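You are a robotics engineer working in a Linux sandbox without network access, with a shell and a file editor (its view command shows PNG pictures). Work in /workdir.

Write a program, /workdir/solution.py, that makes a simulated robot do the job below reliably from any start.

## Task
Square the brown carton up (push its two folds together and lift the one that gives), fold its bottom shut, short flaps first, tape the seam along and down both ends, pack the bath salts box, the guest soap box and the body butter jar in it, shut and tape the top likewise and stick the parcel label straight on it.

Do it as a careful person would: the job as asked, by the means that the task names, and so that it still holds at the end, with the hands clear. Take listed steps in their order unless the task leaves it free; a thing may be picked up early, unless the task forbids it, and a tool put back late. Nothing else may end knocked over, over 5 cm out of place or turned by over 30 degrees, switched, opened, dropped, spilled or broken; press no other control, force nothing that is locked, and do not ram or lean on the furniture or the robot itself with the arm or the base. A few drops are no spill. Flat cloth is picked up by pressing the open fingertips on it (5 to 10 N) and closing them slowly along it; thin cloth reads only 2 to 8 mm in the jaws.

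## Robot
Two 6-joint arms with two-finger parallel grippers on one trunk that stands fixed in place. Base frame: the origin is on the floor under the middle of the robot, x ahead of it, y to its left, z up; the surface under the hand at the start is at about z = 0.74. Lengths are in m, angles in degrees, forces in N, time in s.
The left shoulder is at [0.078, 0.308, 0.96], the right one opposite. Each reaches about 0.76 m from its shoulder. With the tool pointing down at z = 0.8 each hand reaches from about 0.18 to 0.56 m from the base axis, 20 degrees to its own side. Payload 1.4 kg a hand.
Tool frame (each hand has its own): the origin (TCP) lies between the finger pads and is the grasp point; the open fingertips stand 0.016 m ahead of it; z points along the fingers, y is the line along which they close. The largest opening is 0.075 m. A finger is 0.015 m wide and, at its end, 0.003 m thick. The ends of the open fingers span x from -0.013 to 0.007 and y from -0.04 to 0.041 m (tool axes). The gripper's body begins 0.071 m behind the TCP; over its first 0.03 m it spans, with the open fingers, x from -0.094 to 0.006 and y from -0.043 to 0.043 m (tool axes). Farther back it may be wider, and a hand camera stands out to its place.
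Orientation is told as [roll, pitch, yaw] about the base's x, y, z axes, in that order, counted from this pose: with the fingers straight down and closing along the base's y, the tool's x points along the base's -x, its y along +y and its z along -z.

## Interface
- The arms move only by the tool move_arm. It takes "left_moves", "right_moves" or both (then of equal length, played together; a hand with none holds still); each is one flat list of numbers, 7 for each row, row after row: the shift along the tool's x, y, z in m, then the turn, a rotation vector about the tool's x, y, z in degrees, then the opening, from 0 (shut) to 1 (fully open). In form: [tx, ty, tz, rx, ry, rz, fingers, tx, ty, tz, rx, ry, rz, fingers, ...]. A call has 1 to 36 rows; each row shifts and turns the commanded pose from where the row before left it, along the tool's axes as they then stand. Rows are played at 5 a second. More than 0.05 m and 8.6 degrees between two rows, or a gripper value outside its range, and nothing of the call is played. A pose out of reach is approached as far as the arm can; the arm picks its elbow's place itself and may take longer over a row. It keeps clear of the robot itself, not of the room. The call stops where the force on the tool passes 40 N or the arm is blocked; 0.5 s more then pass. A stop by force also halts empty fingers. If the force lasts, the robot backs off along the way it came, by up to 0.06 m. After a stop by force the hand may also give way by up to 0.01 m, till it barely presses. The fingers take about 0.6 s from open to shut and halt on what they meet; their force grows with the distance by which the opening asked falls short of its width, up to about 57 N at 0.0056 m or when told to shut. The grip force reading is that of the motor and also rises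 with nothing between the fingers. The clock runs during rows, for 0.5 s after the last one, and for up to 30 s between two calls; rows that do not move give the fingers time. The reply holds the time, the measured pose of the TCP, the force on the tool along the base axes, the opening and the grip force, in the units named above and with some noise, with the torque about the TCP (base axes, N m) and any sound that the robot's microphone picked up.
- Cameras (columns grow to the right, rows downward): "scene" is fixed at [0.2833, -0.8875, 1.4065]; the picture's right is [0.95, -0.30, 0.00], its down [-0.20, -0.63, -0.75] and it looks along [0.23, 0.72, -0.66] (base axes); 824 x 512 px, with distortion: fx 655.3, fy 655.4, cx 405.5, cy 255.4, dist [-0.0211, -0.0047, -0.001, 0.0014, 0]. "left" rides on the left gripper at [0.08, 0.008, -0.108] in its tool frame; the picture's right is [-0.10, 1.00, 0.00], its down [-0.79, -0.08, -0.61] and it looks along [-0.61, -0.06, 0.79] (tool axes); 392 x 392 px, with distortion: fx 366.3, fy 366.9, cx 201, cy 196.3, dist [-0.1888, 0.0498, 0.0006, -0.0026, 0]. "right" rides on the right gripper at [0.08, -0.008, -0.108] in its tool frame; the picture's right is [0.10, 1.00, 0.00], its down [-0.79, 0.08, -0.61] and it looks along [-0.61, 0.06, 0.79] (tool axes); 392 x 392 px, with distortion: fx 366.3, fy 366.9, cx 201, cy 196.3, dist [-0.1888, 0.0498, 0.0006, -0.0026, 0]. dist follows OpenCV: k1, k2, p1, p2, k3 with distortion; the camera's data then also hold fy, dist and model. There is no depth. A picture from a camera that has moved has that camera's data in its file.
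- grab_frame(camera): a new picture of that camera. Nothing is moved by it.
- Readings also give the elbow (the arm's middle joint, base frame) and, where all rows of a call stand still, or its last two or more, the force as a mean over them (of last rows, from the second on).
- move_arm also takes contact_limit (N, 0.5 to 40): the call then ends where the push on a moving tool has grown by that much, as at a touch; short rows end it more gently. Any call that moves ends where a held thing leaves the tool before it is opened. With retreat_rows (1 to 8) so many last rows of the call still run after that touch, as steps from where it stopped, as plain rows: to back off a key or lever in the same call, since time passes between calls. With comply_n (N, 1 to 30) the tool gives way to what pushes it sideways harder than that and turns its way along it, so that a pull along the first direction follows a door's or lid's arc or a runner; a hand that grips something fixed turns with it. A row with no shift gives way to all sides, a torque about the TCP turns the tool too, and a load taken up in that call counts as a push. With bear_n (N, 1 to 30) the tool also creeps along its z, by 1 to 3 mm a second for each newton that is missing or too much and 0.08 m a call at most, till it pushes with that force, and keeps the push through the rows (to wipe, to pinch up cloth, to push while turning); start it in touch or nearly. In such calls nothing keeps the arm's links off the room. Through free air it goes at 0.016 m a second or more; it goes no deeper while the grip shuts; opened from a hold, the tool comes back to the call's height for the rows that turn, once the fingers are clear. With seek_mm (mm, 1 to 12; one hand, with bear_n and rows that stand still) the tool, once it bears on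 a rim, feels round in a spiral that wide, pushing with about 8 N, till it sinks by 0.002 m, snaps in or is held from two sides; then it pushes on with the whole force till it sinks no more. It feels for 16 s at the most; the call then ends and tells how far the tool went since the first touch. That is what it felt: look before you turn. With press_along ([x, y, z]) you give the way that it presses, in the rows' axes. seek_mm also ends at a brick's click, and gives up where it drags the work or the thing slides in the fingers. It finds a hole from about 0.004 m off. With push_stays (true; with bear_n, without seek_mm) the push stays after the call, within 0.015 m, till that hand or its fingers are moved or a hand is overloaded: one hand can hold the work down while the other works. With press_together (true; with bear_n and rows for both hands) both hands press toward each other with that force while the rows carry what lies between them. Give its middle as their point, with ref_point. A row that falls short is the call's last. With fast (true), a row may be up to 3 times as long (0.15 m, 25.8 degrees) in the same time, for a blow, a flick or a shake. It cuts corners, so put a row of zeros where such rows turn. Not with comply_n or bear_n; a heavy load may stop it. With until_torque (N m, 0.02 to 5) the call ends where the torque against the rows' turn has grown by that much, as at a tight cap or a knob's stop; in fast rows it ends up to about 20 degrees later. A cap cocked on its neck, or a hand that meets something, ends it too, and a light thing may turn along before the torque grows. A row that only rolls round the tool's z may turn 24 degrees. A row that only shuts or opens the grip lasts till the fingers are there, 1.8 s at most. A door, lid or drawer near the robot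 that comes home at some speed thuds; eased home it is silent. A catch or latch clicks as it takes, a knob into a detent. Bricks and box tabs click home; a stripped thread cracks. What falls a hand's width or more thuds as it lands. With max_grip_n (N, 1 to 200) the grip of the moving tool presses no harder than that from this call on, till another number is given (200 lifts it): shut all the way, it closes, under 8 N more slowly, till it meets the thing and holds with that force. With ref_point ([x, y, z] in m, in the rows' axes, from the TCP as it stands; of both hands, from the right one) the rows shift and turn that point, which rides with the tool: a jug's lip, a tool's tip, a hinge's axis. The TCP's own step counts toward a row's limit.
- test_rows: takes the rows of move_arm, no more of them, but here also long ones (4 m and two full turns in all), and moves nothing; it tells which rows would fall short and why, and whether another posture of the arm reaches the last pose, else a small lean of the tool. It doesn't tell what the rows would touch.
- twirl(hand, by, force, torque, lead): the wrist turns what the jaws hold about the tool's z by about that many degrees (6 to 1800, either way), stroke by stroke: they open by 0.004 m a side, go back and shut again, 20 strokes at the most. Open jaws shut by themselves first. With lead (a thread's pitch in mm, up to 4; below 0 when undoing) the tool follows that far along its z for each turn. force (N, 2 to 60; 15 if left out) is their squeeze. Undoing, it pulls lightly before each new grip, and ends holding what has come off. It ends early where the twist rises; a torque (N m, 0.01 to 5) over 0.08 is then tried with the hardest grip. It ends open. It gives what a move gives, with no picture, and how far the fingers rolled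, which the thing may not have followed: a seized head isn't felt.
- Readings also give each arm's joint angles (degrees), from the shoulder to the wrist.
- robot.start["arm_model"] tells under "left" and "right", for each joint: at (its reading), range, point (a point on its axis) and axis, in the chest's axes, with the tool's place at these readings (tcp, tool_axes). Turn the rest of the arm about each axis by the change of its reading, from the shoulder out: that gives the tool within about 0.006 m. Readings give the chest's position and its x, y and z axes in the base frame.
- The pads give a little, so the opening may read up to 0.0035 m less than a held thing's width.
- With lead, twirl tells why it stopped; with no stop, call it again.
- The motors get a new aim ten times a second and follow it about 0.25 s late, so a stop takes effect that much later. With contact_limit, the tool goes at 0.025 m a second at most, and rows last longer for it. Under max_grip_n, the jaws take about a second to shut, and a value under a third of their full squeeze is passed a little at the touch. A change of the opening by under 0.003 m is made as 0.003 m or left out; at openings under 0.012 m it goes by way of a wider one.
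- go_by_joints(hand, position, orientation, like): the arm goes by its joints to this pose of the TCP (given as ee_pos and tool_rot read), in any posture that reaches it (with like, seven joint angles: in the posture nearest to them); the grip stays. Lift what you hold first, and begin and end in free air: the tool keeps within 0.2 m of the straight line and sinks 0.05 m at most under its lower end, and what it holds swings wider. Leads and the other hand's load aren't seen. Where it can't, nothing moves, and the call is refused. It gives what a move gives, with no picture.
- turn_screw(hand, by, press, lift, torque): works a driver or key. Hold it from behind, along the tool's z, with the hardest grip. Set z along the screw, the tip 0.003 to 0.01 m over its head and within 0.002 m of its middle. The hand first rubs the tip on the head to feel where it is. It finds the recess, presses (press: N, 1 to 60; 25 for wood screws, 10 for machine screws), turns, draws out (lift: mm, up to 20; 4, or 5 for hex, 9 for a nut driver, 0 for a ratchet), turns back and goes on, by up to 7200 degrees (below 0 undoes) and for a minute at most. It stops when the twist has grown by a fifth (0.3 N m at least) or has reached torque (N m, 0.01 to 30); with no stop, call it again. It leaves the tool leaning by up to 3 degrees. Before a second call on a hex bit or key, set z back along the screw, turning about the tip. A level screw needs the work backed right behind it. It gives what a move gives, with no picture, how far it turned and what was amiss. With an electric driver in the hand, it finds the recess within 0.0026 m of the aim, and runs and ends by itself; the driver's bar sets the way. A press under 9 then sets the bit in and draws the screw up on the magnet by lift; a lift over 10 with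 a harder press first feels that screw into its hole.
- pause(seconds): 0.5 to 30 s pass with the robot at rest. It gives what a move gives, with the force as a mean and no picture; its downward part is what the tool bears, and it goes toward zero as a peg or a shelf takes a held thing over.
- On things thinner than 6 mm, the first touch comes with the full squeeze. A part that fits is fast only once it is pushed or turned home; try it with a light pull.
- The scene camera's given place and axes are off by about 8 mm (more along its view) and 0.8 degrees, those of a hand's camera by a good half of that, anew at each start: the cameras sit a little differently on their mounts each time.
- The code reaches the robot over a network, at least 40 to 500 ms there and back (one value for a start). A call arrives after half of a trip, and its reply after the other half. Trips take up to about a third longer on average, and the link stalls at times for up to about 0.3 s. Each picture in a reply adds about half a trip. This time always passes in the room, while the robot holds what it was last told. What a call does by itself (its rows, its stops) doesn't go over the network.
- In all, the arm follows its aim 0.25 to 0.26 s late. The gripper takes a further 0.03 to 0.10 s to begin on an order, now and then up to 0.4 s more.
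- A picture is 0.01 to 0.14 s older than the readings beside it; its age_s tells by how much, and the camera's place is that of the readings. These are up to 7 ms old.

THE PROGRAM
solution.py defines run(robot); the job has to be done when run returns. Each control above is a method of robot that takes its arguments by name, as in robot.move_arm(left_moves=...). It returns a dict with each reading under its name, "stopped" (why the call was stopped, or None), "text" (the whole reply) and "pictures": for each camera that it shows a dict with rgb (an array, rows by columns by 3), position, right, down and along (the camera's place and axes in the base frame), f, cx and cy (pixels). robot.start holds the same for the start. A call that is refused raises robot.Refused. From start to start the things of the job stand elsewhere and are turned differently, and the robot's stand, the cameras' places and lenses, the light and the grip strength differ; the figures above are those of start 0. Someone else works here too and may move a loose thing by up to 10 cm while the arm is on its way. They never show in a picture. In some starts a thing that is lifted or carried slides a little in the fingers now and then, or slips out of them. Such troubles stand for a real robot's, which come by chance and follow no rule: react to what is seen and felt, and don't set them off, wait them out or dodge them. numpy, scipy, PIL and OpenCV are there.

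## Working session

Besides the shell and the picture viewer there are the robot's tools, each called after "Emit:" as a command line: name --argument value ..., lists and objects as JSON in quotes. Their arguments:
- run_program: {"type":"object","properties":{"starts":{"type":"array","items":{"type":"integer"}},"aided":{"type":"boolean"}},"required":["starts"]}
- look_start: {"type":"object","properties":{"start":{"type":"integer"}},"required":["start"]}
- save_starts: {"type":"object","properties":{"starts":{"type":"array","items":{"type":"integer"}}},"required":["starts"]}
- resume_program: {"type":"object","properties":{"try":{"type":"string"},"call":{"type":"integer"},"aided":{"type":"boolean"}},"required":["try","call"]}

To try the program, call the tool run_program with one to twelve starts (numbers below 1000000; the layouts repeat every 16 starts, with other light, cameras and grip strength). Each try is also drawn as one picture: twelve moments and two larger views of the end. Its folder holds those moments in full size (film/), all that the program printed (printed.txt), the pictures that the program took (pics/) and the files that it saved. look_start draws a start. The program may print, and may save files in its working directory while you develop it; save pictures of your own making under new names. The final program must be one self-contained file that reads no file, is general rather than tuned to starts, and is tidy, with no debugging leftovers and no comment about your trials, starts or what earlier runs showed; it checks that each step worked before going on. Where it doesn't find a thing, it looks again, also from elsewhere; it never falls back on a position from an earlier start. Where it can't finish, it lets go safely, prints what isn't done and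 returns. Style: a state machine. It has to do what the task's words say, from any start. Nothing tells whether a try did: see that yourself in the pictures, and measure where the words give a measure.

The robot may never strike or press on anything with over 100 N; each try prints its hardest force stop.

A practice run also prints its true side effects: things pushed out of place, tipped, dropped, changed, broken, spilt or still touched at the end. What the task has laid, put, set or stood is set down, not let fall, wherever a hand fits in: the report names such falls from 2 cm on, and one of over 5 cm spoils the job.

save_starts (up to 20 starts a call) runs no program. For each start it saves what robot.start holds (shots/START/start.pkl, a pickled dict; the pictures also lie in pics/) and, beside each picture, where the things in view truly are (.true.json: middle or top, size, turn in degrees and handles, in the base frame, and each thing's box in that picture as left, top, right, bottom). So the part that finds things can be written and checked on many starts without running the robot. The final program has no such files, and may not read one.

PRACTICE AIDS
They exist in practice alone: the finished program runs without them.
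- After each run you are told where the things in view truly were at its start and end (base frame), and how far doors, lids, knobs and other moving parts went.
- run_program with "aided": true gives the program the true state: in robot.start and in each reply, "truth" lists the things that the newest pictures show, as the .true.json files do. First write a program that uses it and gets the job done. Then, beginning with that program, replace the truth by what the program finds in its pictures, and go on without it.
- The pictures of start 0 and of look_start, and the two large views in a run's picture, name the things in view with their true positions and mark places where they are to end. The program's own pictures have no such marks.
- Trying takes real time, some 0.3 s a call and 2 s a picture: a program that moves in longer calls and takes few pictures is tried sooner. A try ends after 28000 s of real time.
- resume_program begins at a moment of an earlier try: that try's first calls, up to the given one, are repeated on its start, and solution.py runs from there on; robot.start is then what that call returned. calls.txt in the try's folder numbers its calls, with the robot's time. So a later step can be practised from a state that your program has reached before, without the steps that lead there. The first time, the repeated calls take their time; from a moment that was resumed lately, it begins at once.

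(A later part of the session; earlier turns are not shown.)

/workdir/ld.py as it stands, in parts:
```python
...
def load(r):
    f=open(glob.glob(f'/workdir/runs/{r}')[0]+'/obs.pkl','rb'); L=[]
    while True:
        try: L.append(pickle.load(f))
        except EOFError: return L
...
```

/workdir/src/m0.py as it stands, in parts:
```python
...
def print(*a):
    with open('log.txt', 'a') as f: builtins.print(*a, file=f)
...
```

```bash
cd /workdir && cat p/f_eyes.py && grep -n "def colours" -A22 p/d_vision.py && grep -n "def find" -A32 p/d_vision.py | head -120
```

```text
# ---------------------------------------------------------------- looking

USUAL_POSTURES = np.array([(20.0, 20, 85, 70, 90, 0), (45.0, 45, 70, 45, 90, 0), (-10.0, 30, 90, 55, 90, 0)])


def picture_pose(picture):
    left, _, right = np.linalg.svd(np.column_stack([picture[key] for key in ('right', 'down', 'along')]))
    return np.array(picture['position'], float), left @ right


class Eyes:
    def __init__(self, hands):
        self.hands, self.random = hands, np.random.default_rng(0)
        self.scene = self.given = picture_pose(hands.robot.start['pictures']['scene'])
        self.mounts, self.errors = {}, np.zeros(2 * ARM_ERRORS + 6)
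        for arm in (hands.left, hands.right):
            (eye, axes), (p, R) = picture_pose(hands.robot.start['pictures'][arm.name]), arm.reading
            self.mounts[arm] = (R.T @ (eye - p), R.T @ axes)

    def camera(self, arm, p, R):
        return p + R @ self.mounts[arm][0], R @ self.mounts[arm][1]

    def view(self, arm=None):
        """A new picture from this arm's camera, or from the scene camera."""
        name = arm.name if arm else 'scene'
        picture = self.hands.robot.grab_frame(camera=name)['pictures'][name]
        view = View(picture, *(self.camera(arm, arm.p, arm.R) if arm else self.scene))
        view.arm, view.joints = arm, arm and arm.joints
        for each in (self.hands.left, self.hands.right):
            parts = arm_parts(each.side, each.p, each.R, each.width / 0.075)
            for points, radius in parts[:3] if each is arm else parts:
                view.cover(points, radius + (0 if each is arm else 0.008))
        return view

    def viewpoints(self, arm, target, boxes, distances=(0.33, 0.5), lowest=45, facing=UP):
        """Rows of joint angles at which the arm is clear and its camera faces the target, past the fingertips."""
        count = 6000
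        turns = self.random.uniform((0, 0, 0), (360, 90 - lowest, 360), (count, 3))
        axes = Rotation.from_euler('ZYZ', turns, degrees=True).as_matrix() @ DOWN
        axes = axes[axes[:, :, 2] @ facing < -0.5]
        eyes = target - axes @ unit([0, -0.1, 1]) * self.random.uniform(*distances, (len(axes), 1))
        R = axes @ self.mounts[arm][1].T
        joints = inverse(arm.side, eyes - R @ self.mounts[arm][0], R)
        joints = joints[slack(joints).min(1) > 9][:400]
        return joints[clearance(arm.side, joints, arm.shape(1.0), boxes, self.hands.other(arm).balls()).min(1) > 0.035]

    def go_to(self, arm, joints, boxes):
        places, axes, _ = forward(arm.side, joints)
        arm.trim = np.zeros(6)
        self.hands.go(arm, self.hands.route(arm, (places[0], axes[0], 1.0), boxes))
        arm.idle = True

    def look(self, target, boxes, arms, spread=(0.1, 0.12, 0.05), **options):
        """Pictures from the scene camera and from these hands, which go where they hide little of the target."""
        points, eyes = target + grid(1, 1, depth=True) * spread, [self.scene[0]]
        for arm in arms:
            rows = self.viewpoints(arm, target, boxes, **options)
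            if not len(rows):
                continue
            cost = np.linalg.norm((rows - arm.joints) * JOINT_WEIGHTS, axis=1) + 4 * np.maximum(rows[:, 0] - 25, 0)
            cost += 400 * sum(shadow(arm.side, rows, eye, points) for eye in eyes)
            other = self.hands.other(arm)
            if len(eyes) > 1 or len(arms) == 1:
                cost += [400 * shadow(other.side, other.joints, self.camera(arm, p, R)[0], points)[0]
                         for p, R in zip(*forward(arm.side, rows)[:2])]
            for row in rows[cost.argsort()[:4]]:
                with contextlib.suppress(NoWay):
                    self.go_to(arm, row, boxes)
                    break
            eyes.append(self.camera(arm, arm.p, arm.R)[0])
        return self.glance(*arms)

    def glance(self, *arms):
        self.hands.wait(0.5)
        return [self.view(arm) for arm in (None, *arms)]

    def views_round(self, arm, targets, boxes, **options):
        """One picture of each target, from postures that differ as much as they can."""
        chosen, views = [], []
        for target in targets:
            rows = self.viewpoints(arm, target, boxes, **options)
            if len(rows):
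                gaps = [np.linalg.norm((rows - other) * JOINT_WEIGHTS, axis=1) for other in chosen or [arm.joints]]
                chosen.append(rows[np.min(gaps, 0).argmax() if chosen else gaps[0].argmin()])
        while chosen:
            joints = chosen.pop(np.linalg.norm((chosen - arm.joints) * JOINT_WEIGHTS, axis=1).argmin())
            with contextlib.suppress(NoWay):
                self.go_to(arm, joints, boxes)
                self.hands.wait(0.5)
                views.append(self.view(arm))
        return views

    def fit_mount(self, arm, views):
        """Place the camera on its hand by the fingers, which alone stay sharp in the mean of its pictures."""
        mean = View(dict(views[0].picture, rgb=np.mean([view.picture['rgb'] for view in views], 0)), *self.mounts[arm])
        shifts = grid(0.016, 0.002, depth=True)
        eye = mean.eye - shifts[mean.score(fingers_shape(), shifts, 0.002).argmax()]
        eye, share = refine(lambda x: (fingers_shape(), [(x, mean.axes)]), eye, near(eye, 0.005), [mean],
                            (2, 1.2, 0.8, 0.8))
        if share > 0.7:
            self.mounts[arm] = (eye, mean.axes)

    def calibrate(self, views, places, rough=False):
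        """Fit the arms' errors, the scene camera and the things' places together, so that all pictures agree."""
        arms, names, given = (self.hands.left, self.hands.right), list(places), self.given

        def split(x):
            errors, scene, things = np.split(x, [2 * ARM_ERRORS, 2 * ARM_ERRORS + 6])
            pose = given[0] + 0.008 * scene[:3], given[1] @ rot(0.7 * scene[3:])
            return dict(zip(arms, errors.reshape(2, -1))), pose, dict(zip(names, things.reshape(-1, 3)))

        def model(x):
            errors, scene, things = split(x)
            return together(things), [self.camera(view.arm, *calibrated(view.arm.side, view.joints, errors[view.arm]))
                                      if view.arm else scene for view in views]

        def prior(x):
            """All errors are small, and those at the fingertips are some millimetres."""
            tips = [calibrated(arm.side, joints, errors)[0] - forward(arm.side, joints)[0][0]
                    for arm, errors in split(x)[0].items() for joints in USUAL_POSTURES]
            return np.concatenate([x[:len(self.errors)], np.ravel(tips) / 0.008, stay(x[len(self.errors):])])

        x = np.concatenate([self.errors, *places.values()])
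        stay = near(x[len(self.errors):], np.tile([0.03, 0.03, 8], len(names)))
        for view, pose in zip(views, model(x)[1]):
            view.eye, view.axes = pose
        if rough:
            matches = [(view, view.match(together({name: line_up(name, places[name], view) for name in names}), 6))
                       for view in views]
            for _ in range(2):
                x = adjust(model, x, prior, matches, [30, 15, 8, 4, 3, 3])
        x, share = refine(model, x, prior, views, (6, 4, 3) if rough else (5, 3, 2, 2))
        errors, self.scene, things = split(x)
        self.errors = x[:len(self.errors)]
        for arm in arms:
            arm.correct(errors[arm])
        places.update(things)
        return share


def together(places):
    return sum((SHAPES[name].placed(*place) for name, place in places.items()), Shape())


def line_up(name, place, view):
    """Where a thing shows in a picture whose camera is not calibrated yet; out of the way if it hardly shows."""
    shape = SHAPES[name].placed(*place)
    if view.lookup(view.free, view.project(shape.edges[:, 0])).mean() < 0.3:
        return place + [0, 5, 0]
    yaws = place[2] + np.arange(-9, 10, 3)[:, None]
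    return search(lambda x: SHAPES[name].placed(*x), [view], place, 0.066, yaws, 0.006)[0][1]


def showing(views, place, least=0.5):
    """The views that show the table round this place, the clearest first."""
    points = np.array([*place[:2], TABLE + 0.02]) + grid(0.1, 0.05)
    shares = {view: view.lookup(view.free, view.project(points)).mean() for view in views}
    return sorted((view for view in views if shares[view] > least), key=lambda view: -shares[view])


def find(name, views, centre, reach, step=0.006, screens=()):
    """The place of a thing that stands as it should, and how well its edges and colours fit there."""
    yaws = {'jar': [0], 'label': range(-50, 51, 10), 'leaflet': range(-30, 31, 5), 'gun': range(-180, 180, 8),
            'flat': range(-135, -44, 3)}.get(name, range(0, 180, 5))
    place, *quality = locate(lambda x: SHAPES[name].placed(*x), views, centre, reach, [[yaw] for yaw in yaws],
                             (0.02, 0.02, 10), step, screens)
    if name == 'gun':  # its roll outweighs its handle, so try all ways round the roll
        hub, *quality = locate(lambda x: SHAPES[name].placed(*gun_place(*x)), views, gun_hub(place), 0.004,
                               [[yaw] for yaw in range(-180, 180, 3)], (0.02, 0.02, 10), 0.004, screens)
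        place = gun_place(*hub)
    return place, *quality


def find_fallen(name, views, centre, reach, screens=()):
    """The place and the stance of a thing that may lie in any way; an item may also be tilted on the tray's rim."""
    middle, free = (HUB, 0.01) if name == 'gun' else (np.zeros(3), 1)
    middles = [axes @ middle * [1, 1, 0] for axes in STANCES[name]]
    shapes = [resting(name, stance).moved(-middle, np.eye(3)) for stance, middle in enumerate(middles)]

    def make(x):
        tilt = rot([*x[4:6], 0])
        return shapes[round(x[3])].moved((TABLE + x[6]) * UP - TABLE * tilt[:, 2], tilt).placed(*x[:3])

    yaws = range(-180, 180, 6 if name == 'gun' else 10)
    others = [(yaw, stance, 0, 0, 0) for stance in range(len(shapes)) for yaw in yaws]
    errors = (0.02, 0.02, 10, 1, 8 * free, 8 * free, 0.005 * free)
    x, *quality = locate(make, views, centre, reach, others, errors, 0.008, screens, 10)
    return x[:3] - rot(x[2] * UP) @ middles[round(x[3])], round(x[3]), *quality


def find_carton(views, likely, reach, turns, skews=None):
    """The carton that fits the pictures best of those that stand or lie like the likely one, and how well it does."""
    def carton(x):
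        return Carton(*x[:4], x[4:], likely.lower, likely.lying)

    def support(x, seen, flap=None):
        shape = carton(x).shape(flap)
        return sum(view.support(shape) for view in seen)

    def best_of(tries):
        fits = [refine_place(lambda x: carton(x).shape(), x, [0.02, 0.02, 5, 5, 5, 5, 5, 5], views) for x in tries]
        return max(fits, key=lambda fit: support(fit[0], fit[2]))

    others = [(likely.yaw + turn, skew, *likely.flaps) for turn in turns for skew in skews or [likely.skew]]
    found = search(lambda x: carton(x).shape(), views, likely.place, reach, others, 0.008)
    first, _, aligned = best_of(x for _, x in found[:5])
    x = first
    for flap in () if likely.lying else (0, 2, 1, 3):
        tries = [np.where(np.arange(8) == 4 + flap, angle, x) for angle in range(-12, 93, 4)]
        x = max(tries, key=lambda x: support(x, aligned, flap) - 0.2 * abs(x[4 + flap] - likely.flaps[flap]))
    shut = np.array([*first[:3], 90, 90, 90, 90, 90])
    x, share, aligned = best_of([x for x in (x, first) if min(x[[4, 6]]) < 62] + [shut])
    return carton(x), support(x, aligned), share


def tape_share(views, carton, points):
    """The share of these points of the seam (in the carton's axes) that are more orange than the card beside them."""
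    shape, on_end, taped = carton.shape(), points[0, 2] < 0, np.zeros(len(points), bool)
    for view, side in itertools.product(refine_place(lambda x: shape, [], [], views)[2], (-1, 1)):
        tape, card = (view.redness(carton.rim + (points + [0, side * aside, 0]) @ carton.axes.T, shape)
                      for aside in (0.012, 0.038))
        facing = unit(view.eye - carton.rim - carton.axes @ points[0]) @ (carton.u if on_end else UP)
        if facing > 0.25 and not np.isnan(card).all():
            taped |= (tape - card > (0.13 if on_end else 0.25)) & (card > np.nanmax(card) - 0.25)
    return taped.mean()


138:    def colours(self, shape):
139-        """For each of the shape's spots that shows: whether it has its colour."""
140-        found = [self.lookup(self.evidence(colour, 1), self.project(spots[~shape.hides(self.eye, spots)]))
141-                 for colour, spots in shape.spots]
142-        return [value > 0 for values in found for value in values if value]
143-
144-    def profiles(self, pixels, along, offsets):
145-        """The tone across an edge at each of its pixels, as a mean over a short stretch of it."""
146-        lines = pixels[:, None] + offsets[:, None] * (along[:, ::-1] * [1, -1])[:, None]
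147-        return np.mean([cv2.remap(self.tone, (lines + k * along[:, None]).astype(np.float32), None, cv2.INTER_LINEAR)
148-                        for k in (-4, -2, 0, 2, 4)], 0)
149-
150-    def support(self, shape):
151-        """What speaks for the shape's edges, less what speaks against them."""
152-        _, _, pixels, along = self.free_edges(shape, 0.008)
153-        if not len(pixels):
154-            return 0.0
155-        profile = self.profiles(pixels, along, np.arange(-2, 3.0))
156-        return (np.minimum(np.linalg.norm(profile[:, 2:] - profile[:, :-2], axis=-1).max(1), 2) / 2 - 0.4).sum()
157-
158-    def free_edges(self, shape, spacing):
159-        which, shares, points, along = self.seen_edges(shape, spacing)
160-        pixels = self.project(points)
```

```bash
cd /workdir && grep -n "^def locate" -A28 p/d_vision.py; grep -n "^def search" -A22 p/d_vision.py; grep -h "^SEE" runs/12[0-5]*/log.txt | awk '{print $2}' | sort | uniq -c; grep -h "^SEE \(salts\|soap\|jar\)" runs/125*/log.txt | head -90
```

```text
245:def locate(make, views, centre, reach, others, errors, step=0.008, screens=(), count=4):
246-    """The best place of a shape, and the share of its edges and of its colours that the pictures show there."""
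247-    def shape(x):
248-        return make(x) + Shape(solids=screens)
249-
250-    def score(fit):
251-        return sum(view.score(shape(fit[0]), np.zeros((1, 3)), 0.003)[0] for view in fit[2])
252-
253-    fits = [refine_place(shape, x, errors, views) for _, x in search(shape, views, centre, reach, others, step)[:count]]
254-    place, share, views = max(fits, key=score)
255-    colours = [right for view in views for right in view.colours(shape(place))]
256-    return place, share, np.mean(colours) if colours else float(not make(place).spots)
257-
258-
232:def search(make, views, centre, reach, others, step):
233-    """Places (x, y and one of `others`) of the shape make(place) round the centre, with their scores, best first."""
234-    shifts, found = grid(reach, step), []
235-    for other in others:
236-        shape = make(np.array([*centre[:2], *other], float))
237-        scores = sum(view.score(shape, shifts, step) for view in views)
238-        for _ in range(3):
239-            best = scores.argmax()
240-            found.append((scores[best], np.array([*(centre[:2] + shifts[best, :2]), *other], float)))
241-            scores[np.linalg.norm(shifts - shifts[best], axis=1) < 3.5 * step] = -np.inf
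242-    return sorted(found, key=lambda pair: -pair[0])
243-
244-
245-def locate(make, views, centre, reach, others, errors, step=0.008, screens=(), count=4):
246-    """The best place of a shape, and the share of its edges and of its colours that the pictures show there."""
247-    def shape(x):
248-        return make(x) + Shape(solids=screens)
249-
250-    def score(fit):
251-        return sum(view.score(shape(fit[0]), np.zeros((1, 3)), 0.003)[0] for view in fit[2])
252-
253-    fits = [refine_place(shape, x, errors, views) for _, x in search(shape, views, centre, reach, others, step)[:count]]
254-    place, share, views = max(fits, key=score)
    163 gun
     41 jar
     20 label
     66 salts
     50 soap
SEE jar 0 (-1,1,1) [1.   0.72] miss(0,1,0) tilt0
SEE jar 0 (-4,-5,90) [1.   0.42] miss(-1,0,0) tilt0
SEE soap 0 (0,-1,-1) [0.88 0.96] miss(1,-1,-1) tilt0
SEE soap 0 (-5,1,181) [0.98 0.71] miss(0,0,0) tilt0
SEE salts 0 (1,-1,0) [0.95 0.93] miss(1,-1,0) tilt0
SEE salts 0 (4,-1,-3) [0.97 0.94] miss(2,-2,0) tilt0
SEE salts 0 (5,3,181) [0.9  0.67] miss(1,1,0) tilt0
SEE jar 0 (0,1,0) [1.   0.61] miss(0,1,0) tilt0
SEE jar 0 (-5,0,92) [0.97 0.33] miss(2,1,0) tilt0
SEE soap 0 (-1,0,0) [0.78 0.77] miss(-1,1,0) tilt0
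SEE soap 0 (-4,0,179) [0.91 0.96] miss(-1,1,0) tilt0
SEE salts 0 (0,1,0) [0.99 1.  ] miss(1,1,0) tilt0
SEE salts 0 (-1,3,0) [0.98 0.98] miss(1,2,0) tilt0
SEE salts 0 (9,3,180) [0.98 0.68] miss(3,3,0) tilt0
SEE jar 0 (0,0,0) [1.   0.64] miss(0,1,0) tilt0
SEE jar 0 (0,-4,92) [1.   0.41] miss(2,0,0) tilt0
SEE soap 0 (-1,1,0) [0.92 1.  ] miss(-1,2,0) tilt0
SEE soap 0 (-6,-4,180) [1.   0.79] miss(1,3,0) tilt0
SEE salts 0 (-1,0,0) [0.81 0.8 ] miss(0,0,0) tilt0
SEE salts 0 (0,-1,0) [0.94 0.88] miss(1,-1,0) tilt0
SEE salts 0 (3,2,180) [0.88 0.75] miss(1,2,0) tilt0
SEE jar 0 (0,1,0) [1.   0.73] miss(0,1,0) tilt0
SEE jar 0 (-1,3,91) [0.98 0.38] miss(-1,-2,0) tilt0
SEE soap 0 (0,0,1) [0.86 0.89] miss(-1,1,1) tilt0
SEE soap 0 (-7,2,180) [0.99 1.  ] miss(0,2,1) tilt0
SEE salts 0 (-1,0,0) [0.94 0.91] miss(0,0,0) tilt0
SEE salts 0 (-3,2,-1) [0.98 0.93] miss(0,1,0) tilt0
SEE salts 0 (5,0,181) [0.92 0.83] miss(1,2,0) tilt0
SEE jar 0 (-26,20,-1) [0.99 0.71] miss(2,-1,0) tilt0
SEE jar 0 (0,-3,91) [1.  0.5] miss(2,-4,0) tilt0
SEE soap 0 (2,5,-1) [0.94 1.  ] miss(1,0,0) tilt0
SEE soap 0 (-2,0,1) [0.88 1.  ] miss(1,1,0) tilt0
SEE soap 0 (-3,-1,180) [0.97 0.79] miss(0,0,0) tilt0
SEE salts 0 (2,3,-1) [0.94 1.  ] miss(1,0,0) tilt0
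SEE salts 0 (-4,2,1) [0.98 1.  ] miss(0,0,0) tilt0
SEE salts 0 (7,-2,180) [0.88 0.78] miss(2,-3,0) tilt0
SEE jar 0 (1,1,1) [1.   0.76] miss(2,1,0) tilt0
SEE jar 0 (-1,6,91) [1.   0.61] miss(1,1,0) tilt0
SEE soap 0 (2,1,0) [0.97 1.  ] miss(2,1,0) tilt0
SEE soap 0 (-4,0,-180) [0.95 1.  ] miss(2,2,0) tilt0
SEE soap 0 (0,0,181) [0.96 1.  ] miss(1,2,-1) tilt0
SEE salts 0 (2,1,0) [1.   0.99] miss(2,2,0) tilt0
SEE salts 0 (1,2,-1) [0.97 0.98] miss(1,0,-1) tilt0
SEE salts 0 (6,5,179) [0.89 0.88] miss(1,2,0) tilt0
SEE jar 0 (1,1,1) [1.   0.85] miss(1,1,0) tilt0
SEE jar 0 (-5,-3,92) [1.  0.5] miss(0,-3,0) tilt0
SEE soap 0 (0,0,0) [0.91 0.86] miss(1,0,0) tilt0
SEE soap 0 (-3,-1,0) [0.94 1.  ] miss(1,0,0) tilt0
SEE soap 0 (-2,-1,179) [0.99 1.  ] miss(1,-1,0) tilt0
SEE salts 0 (4,1,-2) [0.98 1.  ] miss(1,0,0) tilt0
SEE salts 0 (1,0,0) [0.99 0.96] miss(1,1,0) tilt0
SEE salts 0 (6,-2,178) [0.87 0.77] miss(1,-3,-1) tilt0
SEE jar 0 (-2,5,-1) [1.   0.79] miss(-1,2,0) tilt0
SEE jar 0 (-7,3,91) [0.95 0.41] miss(-1,3,0) tilt0
SEE soap 0 (-2,3,1) [0.93 1.  ] miss(-1,0,0) tilt0
SEE soap 0 (-12,-2,180) [0.6  0.37] miss(-7,1,1) tilt0
SEE soap 0 (-12,-1,180) [0.62 0.33] miss(-7,1,0) tilt0
SEE soap 0 (-1,-2,0) [0.98 0.41] miss(4,0,0) tilt0
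SEE salts 0 (-3,3,180) [0.92 0.92] miss(0,0,-1) tilt0
SEE salts 0 (1,1,-180) [0.93 1.  ] miss(-1,1,0) tilt0
SEE salts 0 (5,-3,181) [0.89 0.84] miss(1,-2,0) tilt0
SEE jar 0 (-1,-4,0) [1.  0.8] miss(-1,-4,0) tilt0
SEE jar 0 (-1,-6,90) [0.98 0.41] miss(-2,-4,0) tilt0
SEE soap 0 (-3,-3,0) [0.94 1.  ] miss(-2,-2,0) tilt0
SEE soap 0 (-1,-2,-180) [0.99 1.  ] miss(-2,-1,-1) tilt0
SEE soap 0 (-4,-3,179) [0.9  0.94] miss(-1,-2,0) tilt0
SEE salts 0 (-1,-3,0) [0.99 1.  ] miss(-2,-3,0) tilt0
SEE salts 0 (0,0,0) [0.98 0.98] miss(-1,-3,0) tilt0
SEE salts 0 (-69,-13,185) [0.5  0.25] miss(-10,-325,-16) tilt0
SEE salts 0 (-69,-13,185) [0.58 0.33] miss(-10,-325,-16) tilt0
SEE salts 2 (40,-20,0) [0.78 0.  ] miss(98,-332,-22) tilt0
SEE salts 0 (-147,-96,184) [0.73 0.  ] miss(-88,-408,-18) tilt0
SEE salts 0 (60,39,33) [0.39 0.  ] miss(119,-273,12) tilt0
SEE salts 2 (-12,236,105) [0.57 0.27] miss(47,-76,83) tilt0
SEE salts 2 (-57,-86,-90) [0.72 0.14] miss(2,-398,68) tilt0
SEE salts 0 (-142,-134,183) [0.65 0.  ] miss(-83,-446,-18) tilt0
```

```bash
cd /workdir && grep -h "^SEE label" runs/12[0-5]*/log.txt | awk '{print $5,$6}' | tr '\n' ' '; echo; grep -h "^SEE gun" runs/125*/log.txt | awk '{print $5,$6}' | sort | head -12 | tr '\n' ' '; echo; cat p/dev.py | sed -n 1,124p
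```

```text
[1. 0.67] [1. 0.91] [1. 0.68] [1. 0.79] [1. 0.98] [1. 0.64] [1. 0.8] [1. 0.88] [1. 0.7] [1. 0.77] [1. 0.79] [1. 0.96] [1. 0.87] [1. 0.88] [1. 0.95] [1. 0.85] [1. 1.] [1. 0.76] [1. 0.76] [1. 0.78] 
[0.82 0.84] [0.85 0.94] [0.86 0.9 [0.86 1. [0.87 0.48] [0.87 0.92] [0.87 1. [0.89 0.92] [0.89 0.94] [0.89 1. [0.89 1. [0.9 0.96] 
import pickle, builtins, time
np.set_printoptions(precision=4, suppress=True, linewidth=200)
def I(a): return '('+','.join(str(int(round(x))) for x in a)+')'
def log(*a):
    with open('log.txt','a') as f: builtins.print(*a,file=f)
class Spy:
    """dev wrapper: counts and records the calls"""
    def __init__(s,robot):
        s.robot=robot; s.auto=False; s.Refused=robot.Refused; s.start=robot.start; s.n=0; s.truth={}; s.hands=None; s.drift=None; s.state=None; s.t=0; s.note(s.start,'start',{})
    def note(s,r,name,kw):
        for t in r.get('truth') or []: s.truth[t['name']]=dict(t,n=s.n)
        s.t=r.get('time',s.t)
        d={k:v for k,v in r.items() if k not in('pictures','arm_model')}
        d['pictures']={c:{k:v for k,v in p.items() if k!='rgb'} for c,p in (r.get('pictures') or {}).items()}
        if s.hands: d['cmd']={a.name:(a.command,a.goal) for a in (s.hands.left,s.hands.right)}
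        pickle.dump(dict(d,n=s.n,call=name,kw=kw),open('obs.pkl','ab'))
        return r
    def __getattr__(s,name):
        def call(**kw):
            s.n+=1; r=s.note(getattr(s.robot,name)(**kw),name,kw)
            if name=='move_arm' and s.hands:
                extra=[l for l in r['text'].split('\n') if not l.startswith(('time','left_','right_','chest','left joints','right joints','stops so far'))]
                out=[]
                for a in (s.hands.left,s.hands.right):
                    if a.name+'_moves' in kw:
                        p=np.array(r[a.name+'_ee_pos']); a.read(r); out.append(f"{a.name[0].upper()}{I(a.tip()*1000)}e{I((a.p-a.goal[0])*1000)}f{I(a.force)}w{a.width*1000:.0f}")
                if s.auto: s.grab_frame(camera='scene')
                log(f'#{s.n}',*out,cstr(true_carton(s))+tilt_of(s) if s.drift is not None and 'brown carton back wall' in s.truth else '',' | '.join(extra).replace('the force on the tool passed its limit','F').replace('(the readings are from after the stop); the commanded pose is now the measured one','')[:200])
            return r
        return call
    def mark(s,name,state):
        pickle.dump(dict(n=s.n,t=s.t,name=name,truth=s.truth,state=state),open(f'mark_{name}.pkl','wb'))
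    def carton(s):
        T=s.truth; c=T.get('brown carton')
        if not c: return
        out=[f"{''.join(w[0] for w in n.split()[2:])}={t['now']:.0f}" for n,t in T.items() if n.startswith('brown carton ') and 'now' in t and abs(t['now'])>2.5]
        k=T.get('brown carton back wall',c)
        log('   carton',I((np.array(c['centre'])+k['centre'])*500),c.get('yaw'),c.get('tilt'),' '.join(sorted(out)))
TN={'salts':'bath salts box','soap':'guest soap box','jar':'body butter jar','label':'parcel label','tray':'toiletries tray','flat':'brown carton','gun':'blue tape gun','leaflet':'carton leaflet'}
def true_place(n,T):
    t=T[TN[n]]; return np.array([*(t['handles'][0]+.0055*heading(t['yaw']) if n=='gun' else t['centre'])[:2],t['yaw']+90*(n in('label','leaflet'))])
def errs(places,T): return ' '.join(f"{n}{I([*(1000*(p-true_place(n,T))[:2]),0 if n=='jar' else wrap(p[2]-true_place(n,T)[2],180)])}" if TN[n] in T and n!='leaflet' else f'{n}@{I(p*[1000,1000,1])}' for n,p in places.items())
def freeze(job):
    h,e,b=job.hands,job.eyes,job.bench; keep=lambda o:{k:v for k,v in vars(o).items() if k!='last_step' and isinstance(v,(int,float,str,bool,dict,list,tuple,set,np.ndarray,type(None))) and k not in('views','arms')}
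    return dict(arms={a.name:vars(a) for a in (h.left,h.right)},mounts={a.name:m for a,m in e.mounts.items()},scene=e.scene,errors=e.errors,given=e.given,
                bench=keep(b),carton=b.carton and vars(b.carton),job=keep(job),drift=getattr(h.robot,'drift',None) if isinstance(getattr(h.robot,'drift',None),np.ndarray) else None)
def thaw(job,s):
    h,e,b=job.hands,job.eyes,job.bench
    for a in (h.left,h.right): vars(a).update(s['arms'][a.name]); e.mounts[a]=s['mounts'][a.name]
    e.scene,e.errors,e.given=s['scene'],s['errors'],s['given']; vars(b).update(s['bench']); vars(job).update(s['job']); h.robot.drift=s['drift']
    [setattr(a,'astray',True) for a in (h.left,h.right)]; b.carton=Carton(0,0,0); vars(b.carton).update(s['carton']); b.carton.shut=b.carton.flaps.min()>89
def frame_drift(job):
    b,T=job.bench,job.hands.robot.truth; c=b.carton; P=dict(b.places,flat=np.array([*c.place[:2],c.yaw])); N=[n for n in P if n not in('leaflet','tray','gun') and TN[n] in T]+['flat']*2
    A=np.array([complex(*true_place(n,T)[:2]) for n in N]); B=np.array([complex(*P[n][:2]) for n in N]); r=((B-B.mean())*np.conj(A-A.mean())).sum(); r/=abs(r)
    t=B.mean()-r*A.mean(); return np.array([t.real,t.imag,np.degrees(np.angle(r))])
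def ours(spy,p): return rot(spy.drift[2]*UP)@np.array(p,float)+[*spy.drift[:2],0]
def true_carton(spy):
    T=spy.truth; c=T['brown carton']; f=ours(spy,c['centre']); yaw=wrap(c['yaw']+spy.drift[2]+90,180)-90; u=heading(yaw); v=heading(yaw+90)
    W={n:t for n,t in T.items() if n.startswith('brown carton ') and 'now' in t}; walls=[t for n,t in W.items() if n.endswith('wall')]; w=max(walls,key=lambda t:t['n'])
    skew=180-w['now'] if 'back' in w['name'] else w['now']; k=ours(spy,T['brown carton back wall']['centre']); d=k-f
    flaps=[t for n,t in W.items() if n.endswith('flap')]
    if abs(d[2])>.7*norm(d-u*(d@u)) and f[2]<.76 or f[2]>.89 or skew<25:
        low=f if f[2]<k[2] else k; C=Carton(*low[:2],yaw,skew,lying=True)
    else:
        d=d*np.sign(d@v); m=(f+k)/2; C=Carton(*m[:2],yaw,math.degrees(math.atan2((d@v)*.17/.174,d@u)),lower=90*(f[2]<.83))
    lower=[]
    for t in flaps:
        p=ours(spy,t['pivot'])
        if (p-C.middle)@C.axes[:,2]>0: C.flaps[np.argmin([norm(p-C.wall(i)[0]) for i in range(4)])]=t['now']
        else: lower.append(t['now'])
    if C.lying and lower and np.mean(lower)>45: C.lower=90
    return C
def tilt_of(s):
    T=s.truth; d=np.array(T['brown carton back wall']['centre'])-T['brown carton']['centre']; v=heading(T['brown carton']['yaw']+90); v*=np.sign(v[0]); m=(np.array(T['brown carton back wall']['centre'])+T['brown carton']['centre'])/2
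    return f" t{math.degrees(math.atan2(d@v,d[2])):.0f} z{m[2]*1000:.0f}"
def cstr(C): return f"{'lie' if C.lying else 'up' if C.lower else 'legs'}{I([*C.place[:2]*1000,C.yaw,C.skew])}{I(C.flaps)}"
def true_roller(b):
    spy=b.hands.robot
    if not hasattr(spy,'truth'): return ''
    t=spy.truth['blue tape gun']; c=ours(spy,t['centre']); d=unit(c-ours(spy,t['handles'][0])); n=b.hands.right.R@b.grip[1].T@UP; n=unit(n-d*(d@n))
    X=rot(-10.25*n)@d; C=true_carton(spy); ax=np.column_stack([b.carton.u,b.carton.v,UP])
    return 'true'+I((c+0.1418*X-0.051*np.cross(n,X)-C.rim)@ax*1000)+f" lean {math.degrees(math.atan2(-X@ax[:,0],-X[2])):.0f} pitch {math.degrees(math.asin(X@ax[:,1])):.0f} age {spy.n-t['n']}"
def true_miss(b,n,p):
    spy=b.hands.robot
    if getattr(spy,'drift',None) is None: return ''
    if n=='carton':
        C=true_carton(spy); return 'miss'+I([*(p.place-C.place)[:2]*1000,wrap(p.yaw-C.yaw,180),p.skew-C.skew])+I(p.flaps-C.flaps)*(not C.lying)+('' if (p.lying,p.lower)==(C.lying,C.lower) else ' TRULY '+cstr(C))
    t=true_place(n,spy.truth); t=np.array([*ours(spy,[*t[:2],0])[:2],t[2]+spy.drift[2]]); return 'miss'+I([*(p-t)[:2]*1000,0 if n=='jar' else wrap(p[2]-t[2],180)])+f" tilt{spy.truth[TN[n]].get('tilt',0):.0f}"
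def true_label(b):
    spy=b.hands.robot
    if getattr(spy,'drift',None) is None: return ''
    spy.grab_frame(camera='scene'); t=spy.truth['parcel label']; C=true_carton(spy)
    return 'label'+I((ours(spy,t['centre'])-C.rim)@C.axes*1000)+f" yaw{wrap(t['yaw']+spy.drift[2]-C.yaw+90,180):.1f} tilt{t['tilt']}"+I((np.array(t['foot_top_z'])-C.rim[2])*1000)
def in_carton(b):
    spy=b.hands.robot; C=true_carton(spy); log('IN',*[n+I((ours(spy,spy.truth[TN[n]]['centre'])-C.place)@C.axes*1000)+f"t{spy.truth[TN[n]].get('tilt',0)}" for n in ITEMS if TN[n] in spy.truth])
def run(robot):
    global print
    import traceback
    print=lambda *a:(log('PRINT',*a),builtins.print(*[str(x)[:90] for x in a]))
    spy=Spy(robot); first='survey'
    if MARK: spy.start=dict(spy.pause(seconds=0.5),pictures={c:dict(position=[0,0,0],right=[1,0,0],down=[0,1,0],along=[0,0,1]) for c in('scene','left','right')})
    job=Job(spy); spy.hands=job.hands; spy.drift=None; count=[0]
    if MARK:
        M=min(pickle.loads(bytes.fromhex(MARK)),key=lambda m:.01*abs(m['t']-spy.t)+100*sum(norm(m['state']['arms'][a]['reading'][0]-spy.start[a+'_ee_pos']) for a in('left','right')))
        spy.truth.update({n:t for n,t in M['truth'].items() if n not in spy.truth}); thaw(job,M['state']); spy.n+=M['n']; first=FIRST or M['name'].split('-')[-1]
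    def wrap_state(name):
        f=getattr(job,name)
        def state():
            if name!='survey' and job.bench.carton: spy.mark(f'{spy.n:04d}-{name}',freeze(job))
            log('==',name,spy.n,f't={spy.t:.0f}'); spy.auto=name in AUTO; count[0]+=name=='recover'
            if name in STOP or count[0]>TROUBLES: log('HALT'); spy.grab_frame(camera='scene'); return None
            try: nxt=f()
            except Trouble: spy.grab_frame(camera='scene'); raise
            except Exception: log('CRASH',traceback.format_exc()); raise
            if name=='survey' and spy.truth: spy.drift=frame_drift(job); log('RES',errs(job.bench.places,spy.truth),spy.drift)
            if name=='judge' and job.bench.carton.lower and len(job.to_pack)<3 and not job.bench.carton.flaps.max()>30 and spy.drift is not None: in_carton(job.bench)
            if name=='finish': log('END',true_label(job.bench))
            return nxt
        state.__name__=name; setattr(job,name,state)
    for name in STATES: wrap_state(name)
    try: job.run(getattr(job,first))
    except Exception as e: log('CRASH',traceback.format_exc()); builtins.print('CRASH',repr(e)[:100])
STATES='survey judge square stand shift spread short_flaps far_flap near_flap tape spin turn_over pack return_gun label press_label check_label finish recover give_up'.split()
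FIRST=None; AUTO=(); STOP=(); TROUBLES=4
```

```bash
cd /workdir && grep -n "relay\|width\|^SEE salts\|rooms" runs/125_start59/log.txt | sed -n 1,40p; grep -h "^relay" runs/12[0-5]*/log.txt | head -40
```

```text
176:gunwidth 0.0218
191:gunwidth 0.0218
295:gunwidth 0.0218
408:rooms jar (-4,1,7,6,-1,-7,-13,-18,-26,-14,-2,8,0,-12,-23) (5,5,90) direct 7
415:width 0.0485
434:rooms soap (-4,1,7,6,-1,-7,-13,-21,-26,-15,-2,8,7,2,-8) (5,5,90) direct -170
435:relay soap (493,-34,180) -20 8
442:width 0.05
453:rooms soap (-4,1,7,6,-1,-7,-13,-21,-26,-15,-2,8,7,2,-8) (-5,5,-90) direct 6
460:width 0.05
479:SEE salts 0 (-1,-3,0) [0.99 1.  ] miss(-2,-3,0) tilt0
480:rooms salts (-47,-43,-37,-30,-22,-13,-5,3,9,3,-9,-21,-31,-44,-56) (14,-14,-89) direct -143
481:relay salts (433,86,105) -5 3
488:width 0.0522
498:SEE salts 0 (0,0,0) [0.98 0.98] miss(-1,-3,0) tilt0
499:rooms salts (-47,-43,-37,-30,-22,-13,-5,3,9,3,-9,-21,-31,-44,-56) (14,-14,-89) direct 13
506:width 0.0559
515:SEE salts 0 (-69,-13,185) [0.5  0.25] miss(-10,-325,-16) tilt0
517:SEE salts 0 (-69,-13,185) [0.58 0.33] miss(-10,-325,-16) tilt0
519:SEE salts 2 (40,-20,0) [0.78 0.  ] miss(98,-332,-22) tilt0
521:SEE salts 0 (-147,-96,184) [0.73 0.  ] miss(-88,-408,-18) tilt0
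523:SEE salts 0 (60,39,33) [0.39 0.  ] miss(119,-273,12) tilt0
525:SEE salts 2 (-12,236,105) [0.57 0.27] miss(47,-76,83) tilt0
527:SEE salts 2 (-57,-86,-90) [0.72 0.14] miss(2,-398,68) tilt0
529:SEE salts 0 (-142,-134,183) [0.65 0.  ] miss(-83,-446,-18) tilt0
646:gunwidth 0.0218
749:gunwidth 0.0218
822:gunwidth 0.0218
relay soap (408,137,210) 0 10
relay salts (423,92,165) 0 15
relay soap (371,-10,180) 0 12
relay salts (386,-10,180) 0 16
relay salts (336,73,105) 0 15
relay salts (336,73,105) 0 15
relay salts (386,39,165) 0 16
relay soap (450,72,90) 0 11
relay salts (450,72,105) 5 11
relay salts (450,72,105) 0 13
relay soap (401,-7,165) 0 12
relay salts (401,-7,180) 0 16
relay salts (455,-27,105) -35 8
relay salts (439,61,120) 5 14
relay salts (486,-22,105) -35 10
relay salts (444,55,120) 5 14
relay salts (441,23,105) -30 13
relay salts (444,53,120) 5 14
relay soap (424,72,90) 0 11
relay salts (454,72,165) 0 15
relay soap (391,138,210) 0 10
relay salts (421,93,165) 0 15
relay soap (416,71,90) 0 11
relay salts (461,71,165) 0 2
relay salts (461,71,165) 0 3
relay salts (385,37,180) 0 16
relay soap (493,-34,180) -20 8
relay salts (433,86,105) -5 3
```

```bash
cd /workdir && sed -n 481,513p runs/125_start59/log.txt | cut -c1-170; grep "^RES" runs/125_start59/log.txt; python3 - <<'E'
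import pickle
f=open('runs/125_start59/obs.pkl','rb'); O=[]
while True:
    try: O.append(pickle.load(f))
    except EOFError: break
last=None
for o in O:
    for t in o.get('truth') or []:
        if t['name'] in('bath salts box','toiletries tray'):
            k=(t['name'],tuple(round(x,3) for x in t['centre']),t.get('yaw'),t.get('size'))
            if t['name'].startswith('bath') and k!=last: print(o['n'],k); last=k
            if t['name'].startswith('toil'): tray=k
print(tray)
E
```

```text
relay salts (433,86,105) -5 3
#600 R(368,-379,1007)e(4,2,-2)f(4,0,1)w75 up(462,-229,-90,90)(1,0,1,0) t90 z792 
#601 L(498,72,799)e(-3,-1,4)f(-1,0,1)w75 up(462,-229,-90,90)(1,0,1,0) t90 z792 
#603 L(500,74,793)e(-1,1,-2)f(4,-2,1)w75 up(462,-229,-90,90)(1,0,1,0) t90 z792 
CONFIRM salts (-5,4,0) [0.96 0.78] miss(-7,0,0) tilt0
#607 L(500,75,757)e(-1,1,2)f(-2,0,2)w75 up(462,-229,-90,90)(1,0,1,0) t90 z792 
#608 L(502,75,755)e(1,1,0)f(9,-4,4)w52 up(462,-229,-90,90)(1,0,1,0) t90 z792 
width 0.0522
#609 L(505,74,809)e(3,0,-7)f(2,0,-5)w52 up(462,-229,-90,90)(1,0,1,0) t90 z792 
#610 L(433,87,813)e(-1,2,-2)f(8,-6,-4)w52 up(462,-229,-90,90)(1,0,1,0) t90 z792 
#611 L(433,86,773)e(0,1,3)f(0,0,1)w52 up(462,-229,-90,90)(1,0,1,0) t90 z792 
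#613 L(433,86,768)e(-1,1,-2)f(3,-1,-2)w52 up(462,-229,-90,90)(1,0,1,0) t90 z792 
#614 L(432,87,756)e(-1,2,5)f(0,1,8)w52 up(462,-229,-90,90)(1,0,1,0) t90 z792 
#615 L(437,84,809)e(3,0,-6)f(2,0,-2)w62 up(462,-229,-90,90)(1,0,1,0) t90 z792 
== pack 615 t=1083
#616 L(398,39,995)e(2,1,-3)f(-2,1,-4)w75 up(462,-229,-90,90)(1,0,1,0) t90 z792 
#617 R(347,-70,1041)e(3,-1,-5)f(-3,-1,-2)w75 up(462,-229,-90,90)(1,0,1,0) t90 z792 
SEE salts 0 (0,0,0) [0.98 0.98] miss(-1,-3,0) tilt0
rooms salts (-47,-43,-37,-30,-22,-13,-5,3,9,3,-9,-21,-31,-44,-56) (14,-14,-89) direct 13
#622 L(364,379,1009)e(0,-3,1)f(5,2,2)w75 up(462,-229,-90,90)(1,0,1,0) t90 z792 
#623 R(431,87,797)e(-2,0,2)f(-2,-1,2)w75 up(462,-229,-90,90)(1,0,1,0) t90 z792 
#625 R(431,86,789)e(-2,-1,-6)f(10,9,-2)w75 up(462,-229,-90,90)(1,0,1,0) t90 z792 
CONFIRM salts (5,1,0) [0.99 0.96] miss(4,-3,0) tilt0
#629 R(432,86,755)e(-1,-2,0)f(0,0,2)w75 up(462,-229,-90,90)(1,0,1,0) t90 z792 
#630 R(434,86,753)e(1,-1,-2)f(-9,-6,1)w56 up(462,-229,-90,90)(1,0,1,0) t90 z792 
width 0.0559
#631 R(438,89,814)e(4,2,-1)f(-7,-6,0)w7 up(462,-229,-90,90)(1,0,1,0) t90 z792 
#632 R(478,-233,978)e(3,-1,1)f(6,3,2)w0 up(462,-229,-90,90)(1,0,1,0) t90 z792 
#633 R(505,-234,784)e(1,-2,2)f(0,0,2)w0 up(462,-229,-90,90)(1,0,1,0) t90 z792 
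#635 R(504,-233,780)e(-1,-1,-2)f(2,0,1)w0 up(462,-229,-90,90)(1,0,1,0) t90 z792 
#636 R(503,-233,764)e(-1,-1,1)f(0,0,4)w0 up(462,-229,-90,90)(1,0,1,0) t90 z792 
#637 R(480,-229,971)e(5,3,-6)f(0,-1,-3)w62 up(462,-229,-90,90)(1,0,1,0) t90 z792 
== pack 637 t=1132
RES gun(-2,6,0) salts(-3,5,0) soap(-3,7,0) jar(-3,5,0) label(-4,6,0) tray(-3,7,0) leaflet@(699,-219,-11) [-0.0021  0.0028  0.3309]
0 ('bath salts box', (0.504, 0.071, 0.763), -165.0, [0.12, 0.052, 0.038])
608 ('bath salts box', (0.504, 0.068, 0.763), -166.0, [0.12, 0.052, 0.038])
609 ('bath salts box', (0.505, 0.068, 0.815), -166.0, [0.12, 0.052, 0.038])
610 ('bath salts box', (0.436, 0.084, 0.817), 106.0, [0.12, 0.052, 0.038])
611 ('bath salts box', (0.438, 0.083, 0.779), 105.0, [0.12, 0.052, 0.038])
612 ('bath salts box', (0.439, 0.082, 0.778), 105.0, [0.12, 0.052, 0.038])
613 ('bath salts box', (0.438, 0.083, 0.773), 105.0, [0.12, 0.052, 0.038])
614 ('bath salts box', (0.437, 0.084, 0.763), 105.0, [0.12, 0.052, 0.038])
630 ('bath salts box', (0.436, 0.082, 0.763), 106.0, [0.12, 0.052, 0.038])
631 ('bath salts box', (0.443, 0.076, 0.763), 111.0, [0.12, 0.052, 0.038])
('toiletries tray', (0.492, 0.125, 0.745), -160.0, [0.2, 0.21, 0.011])
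```

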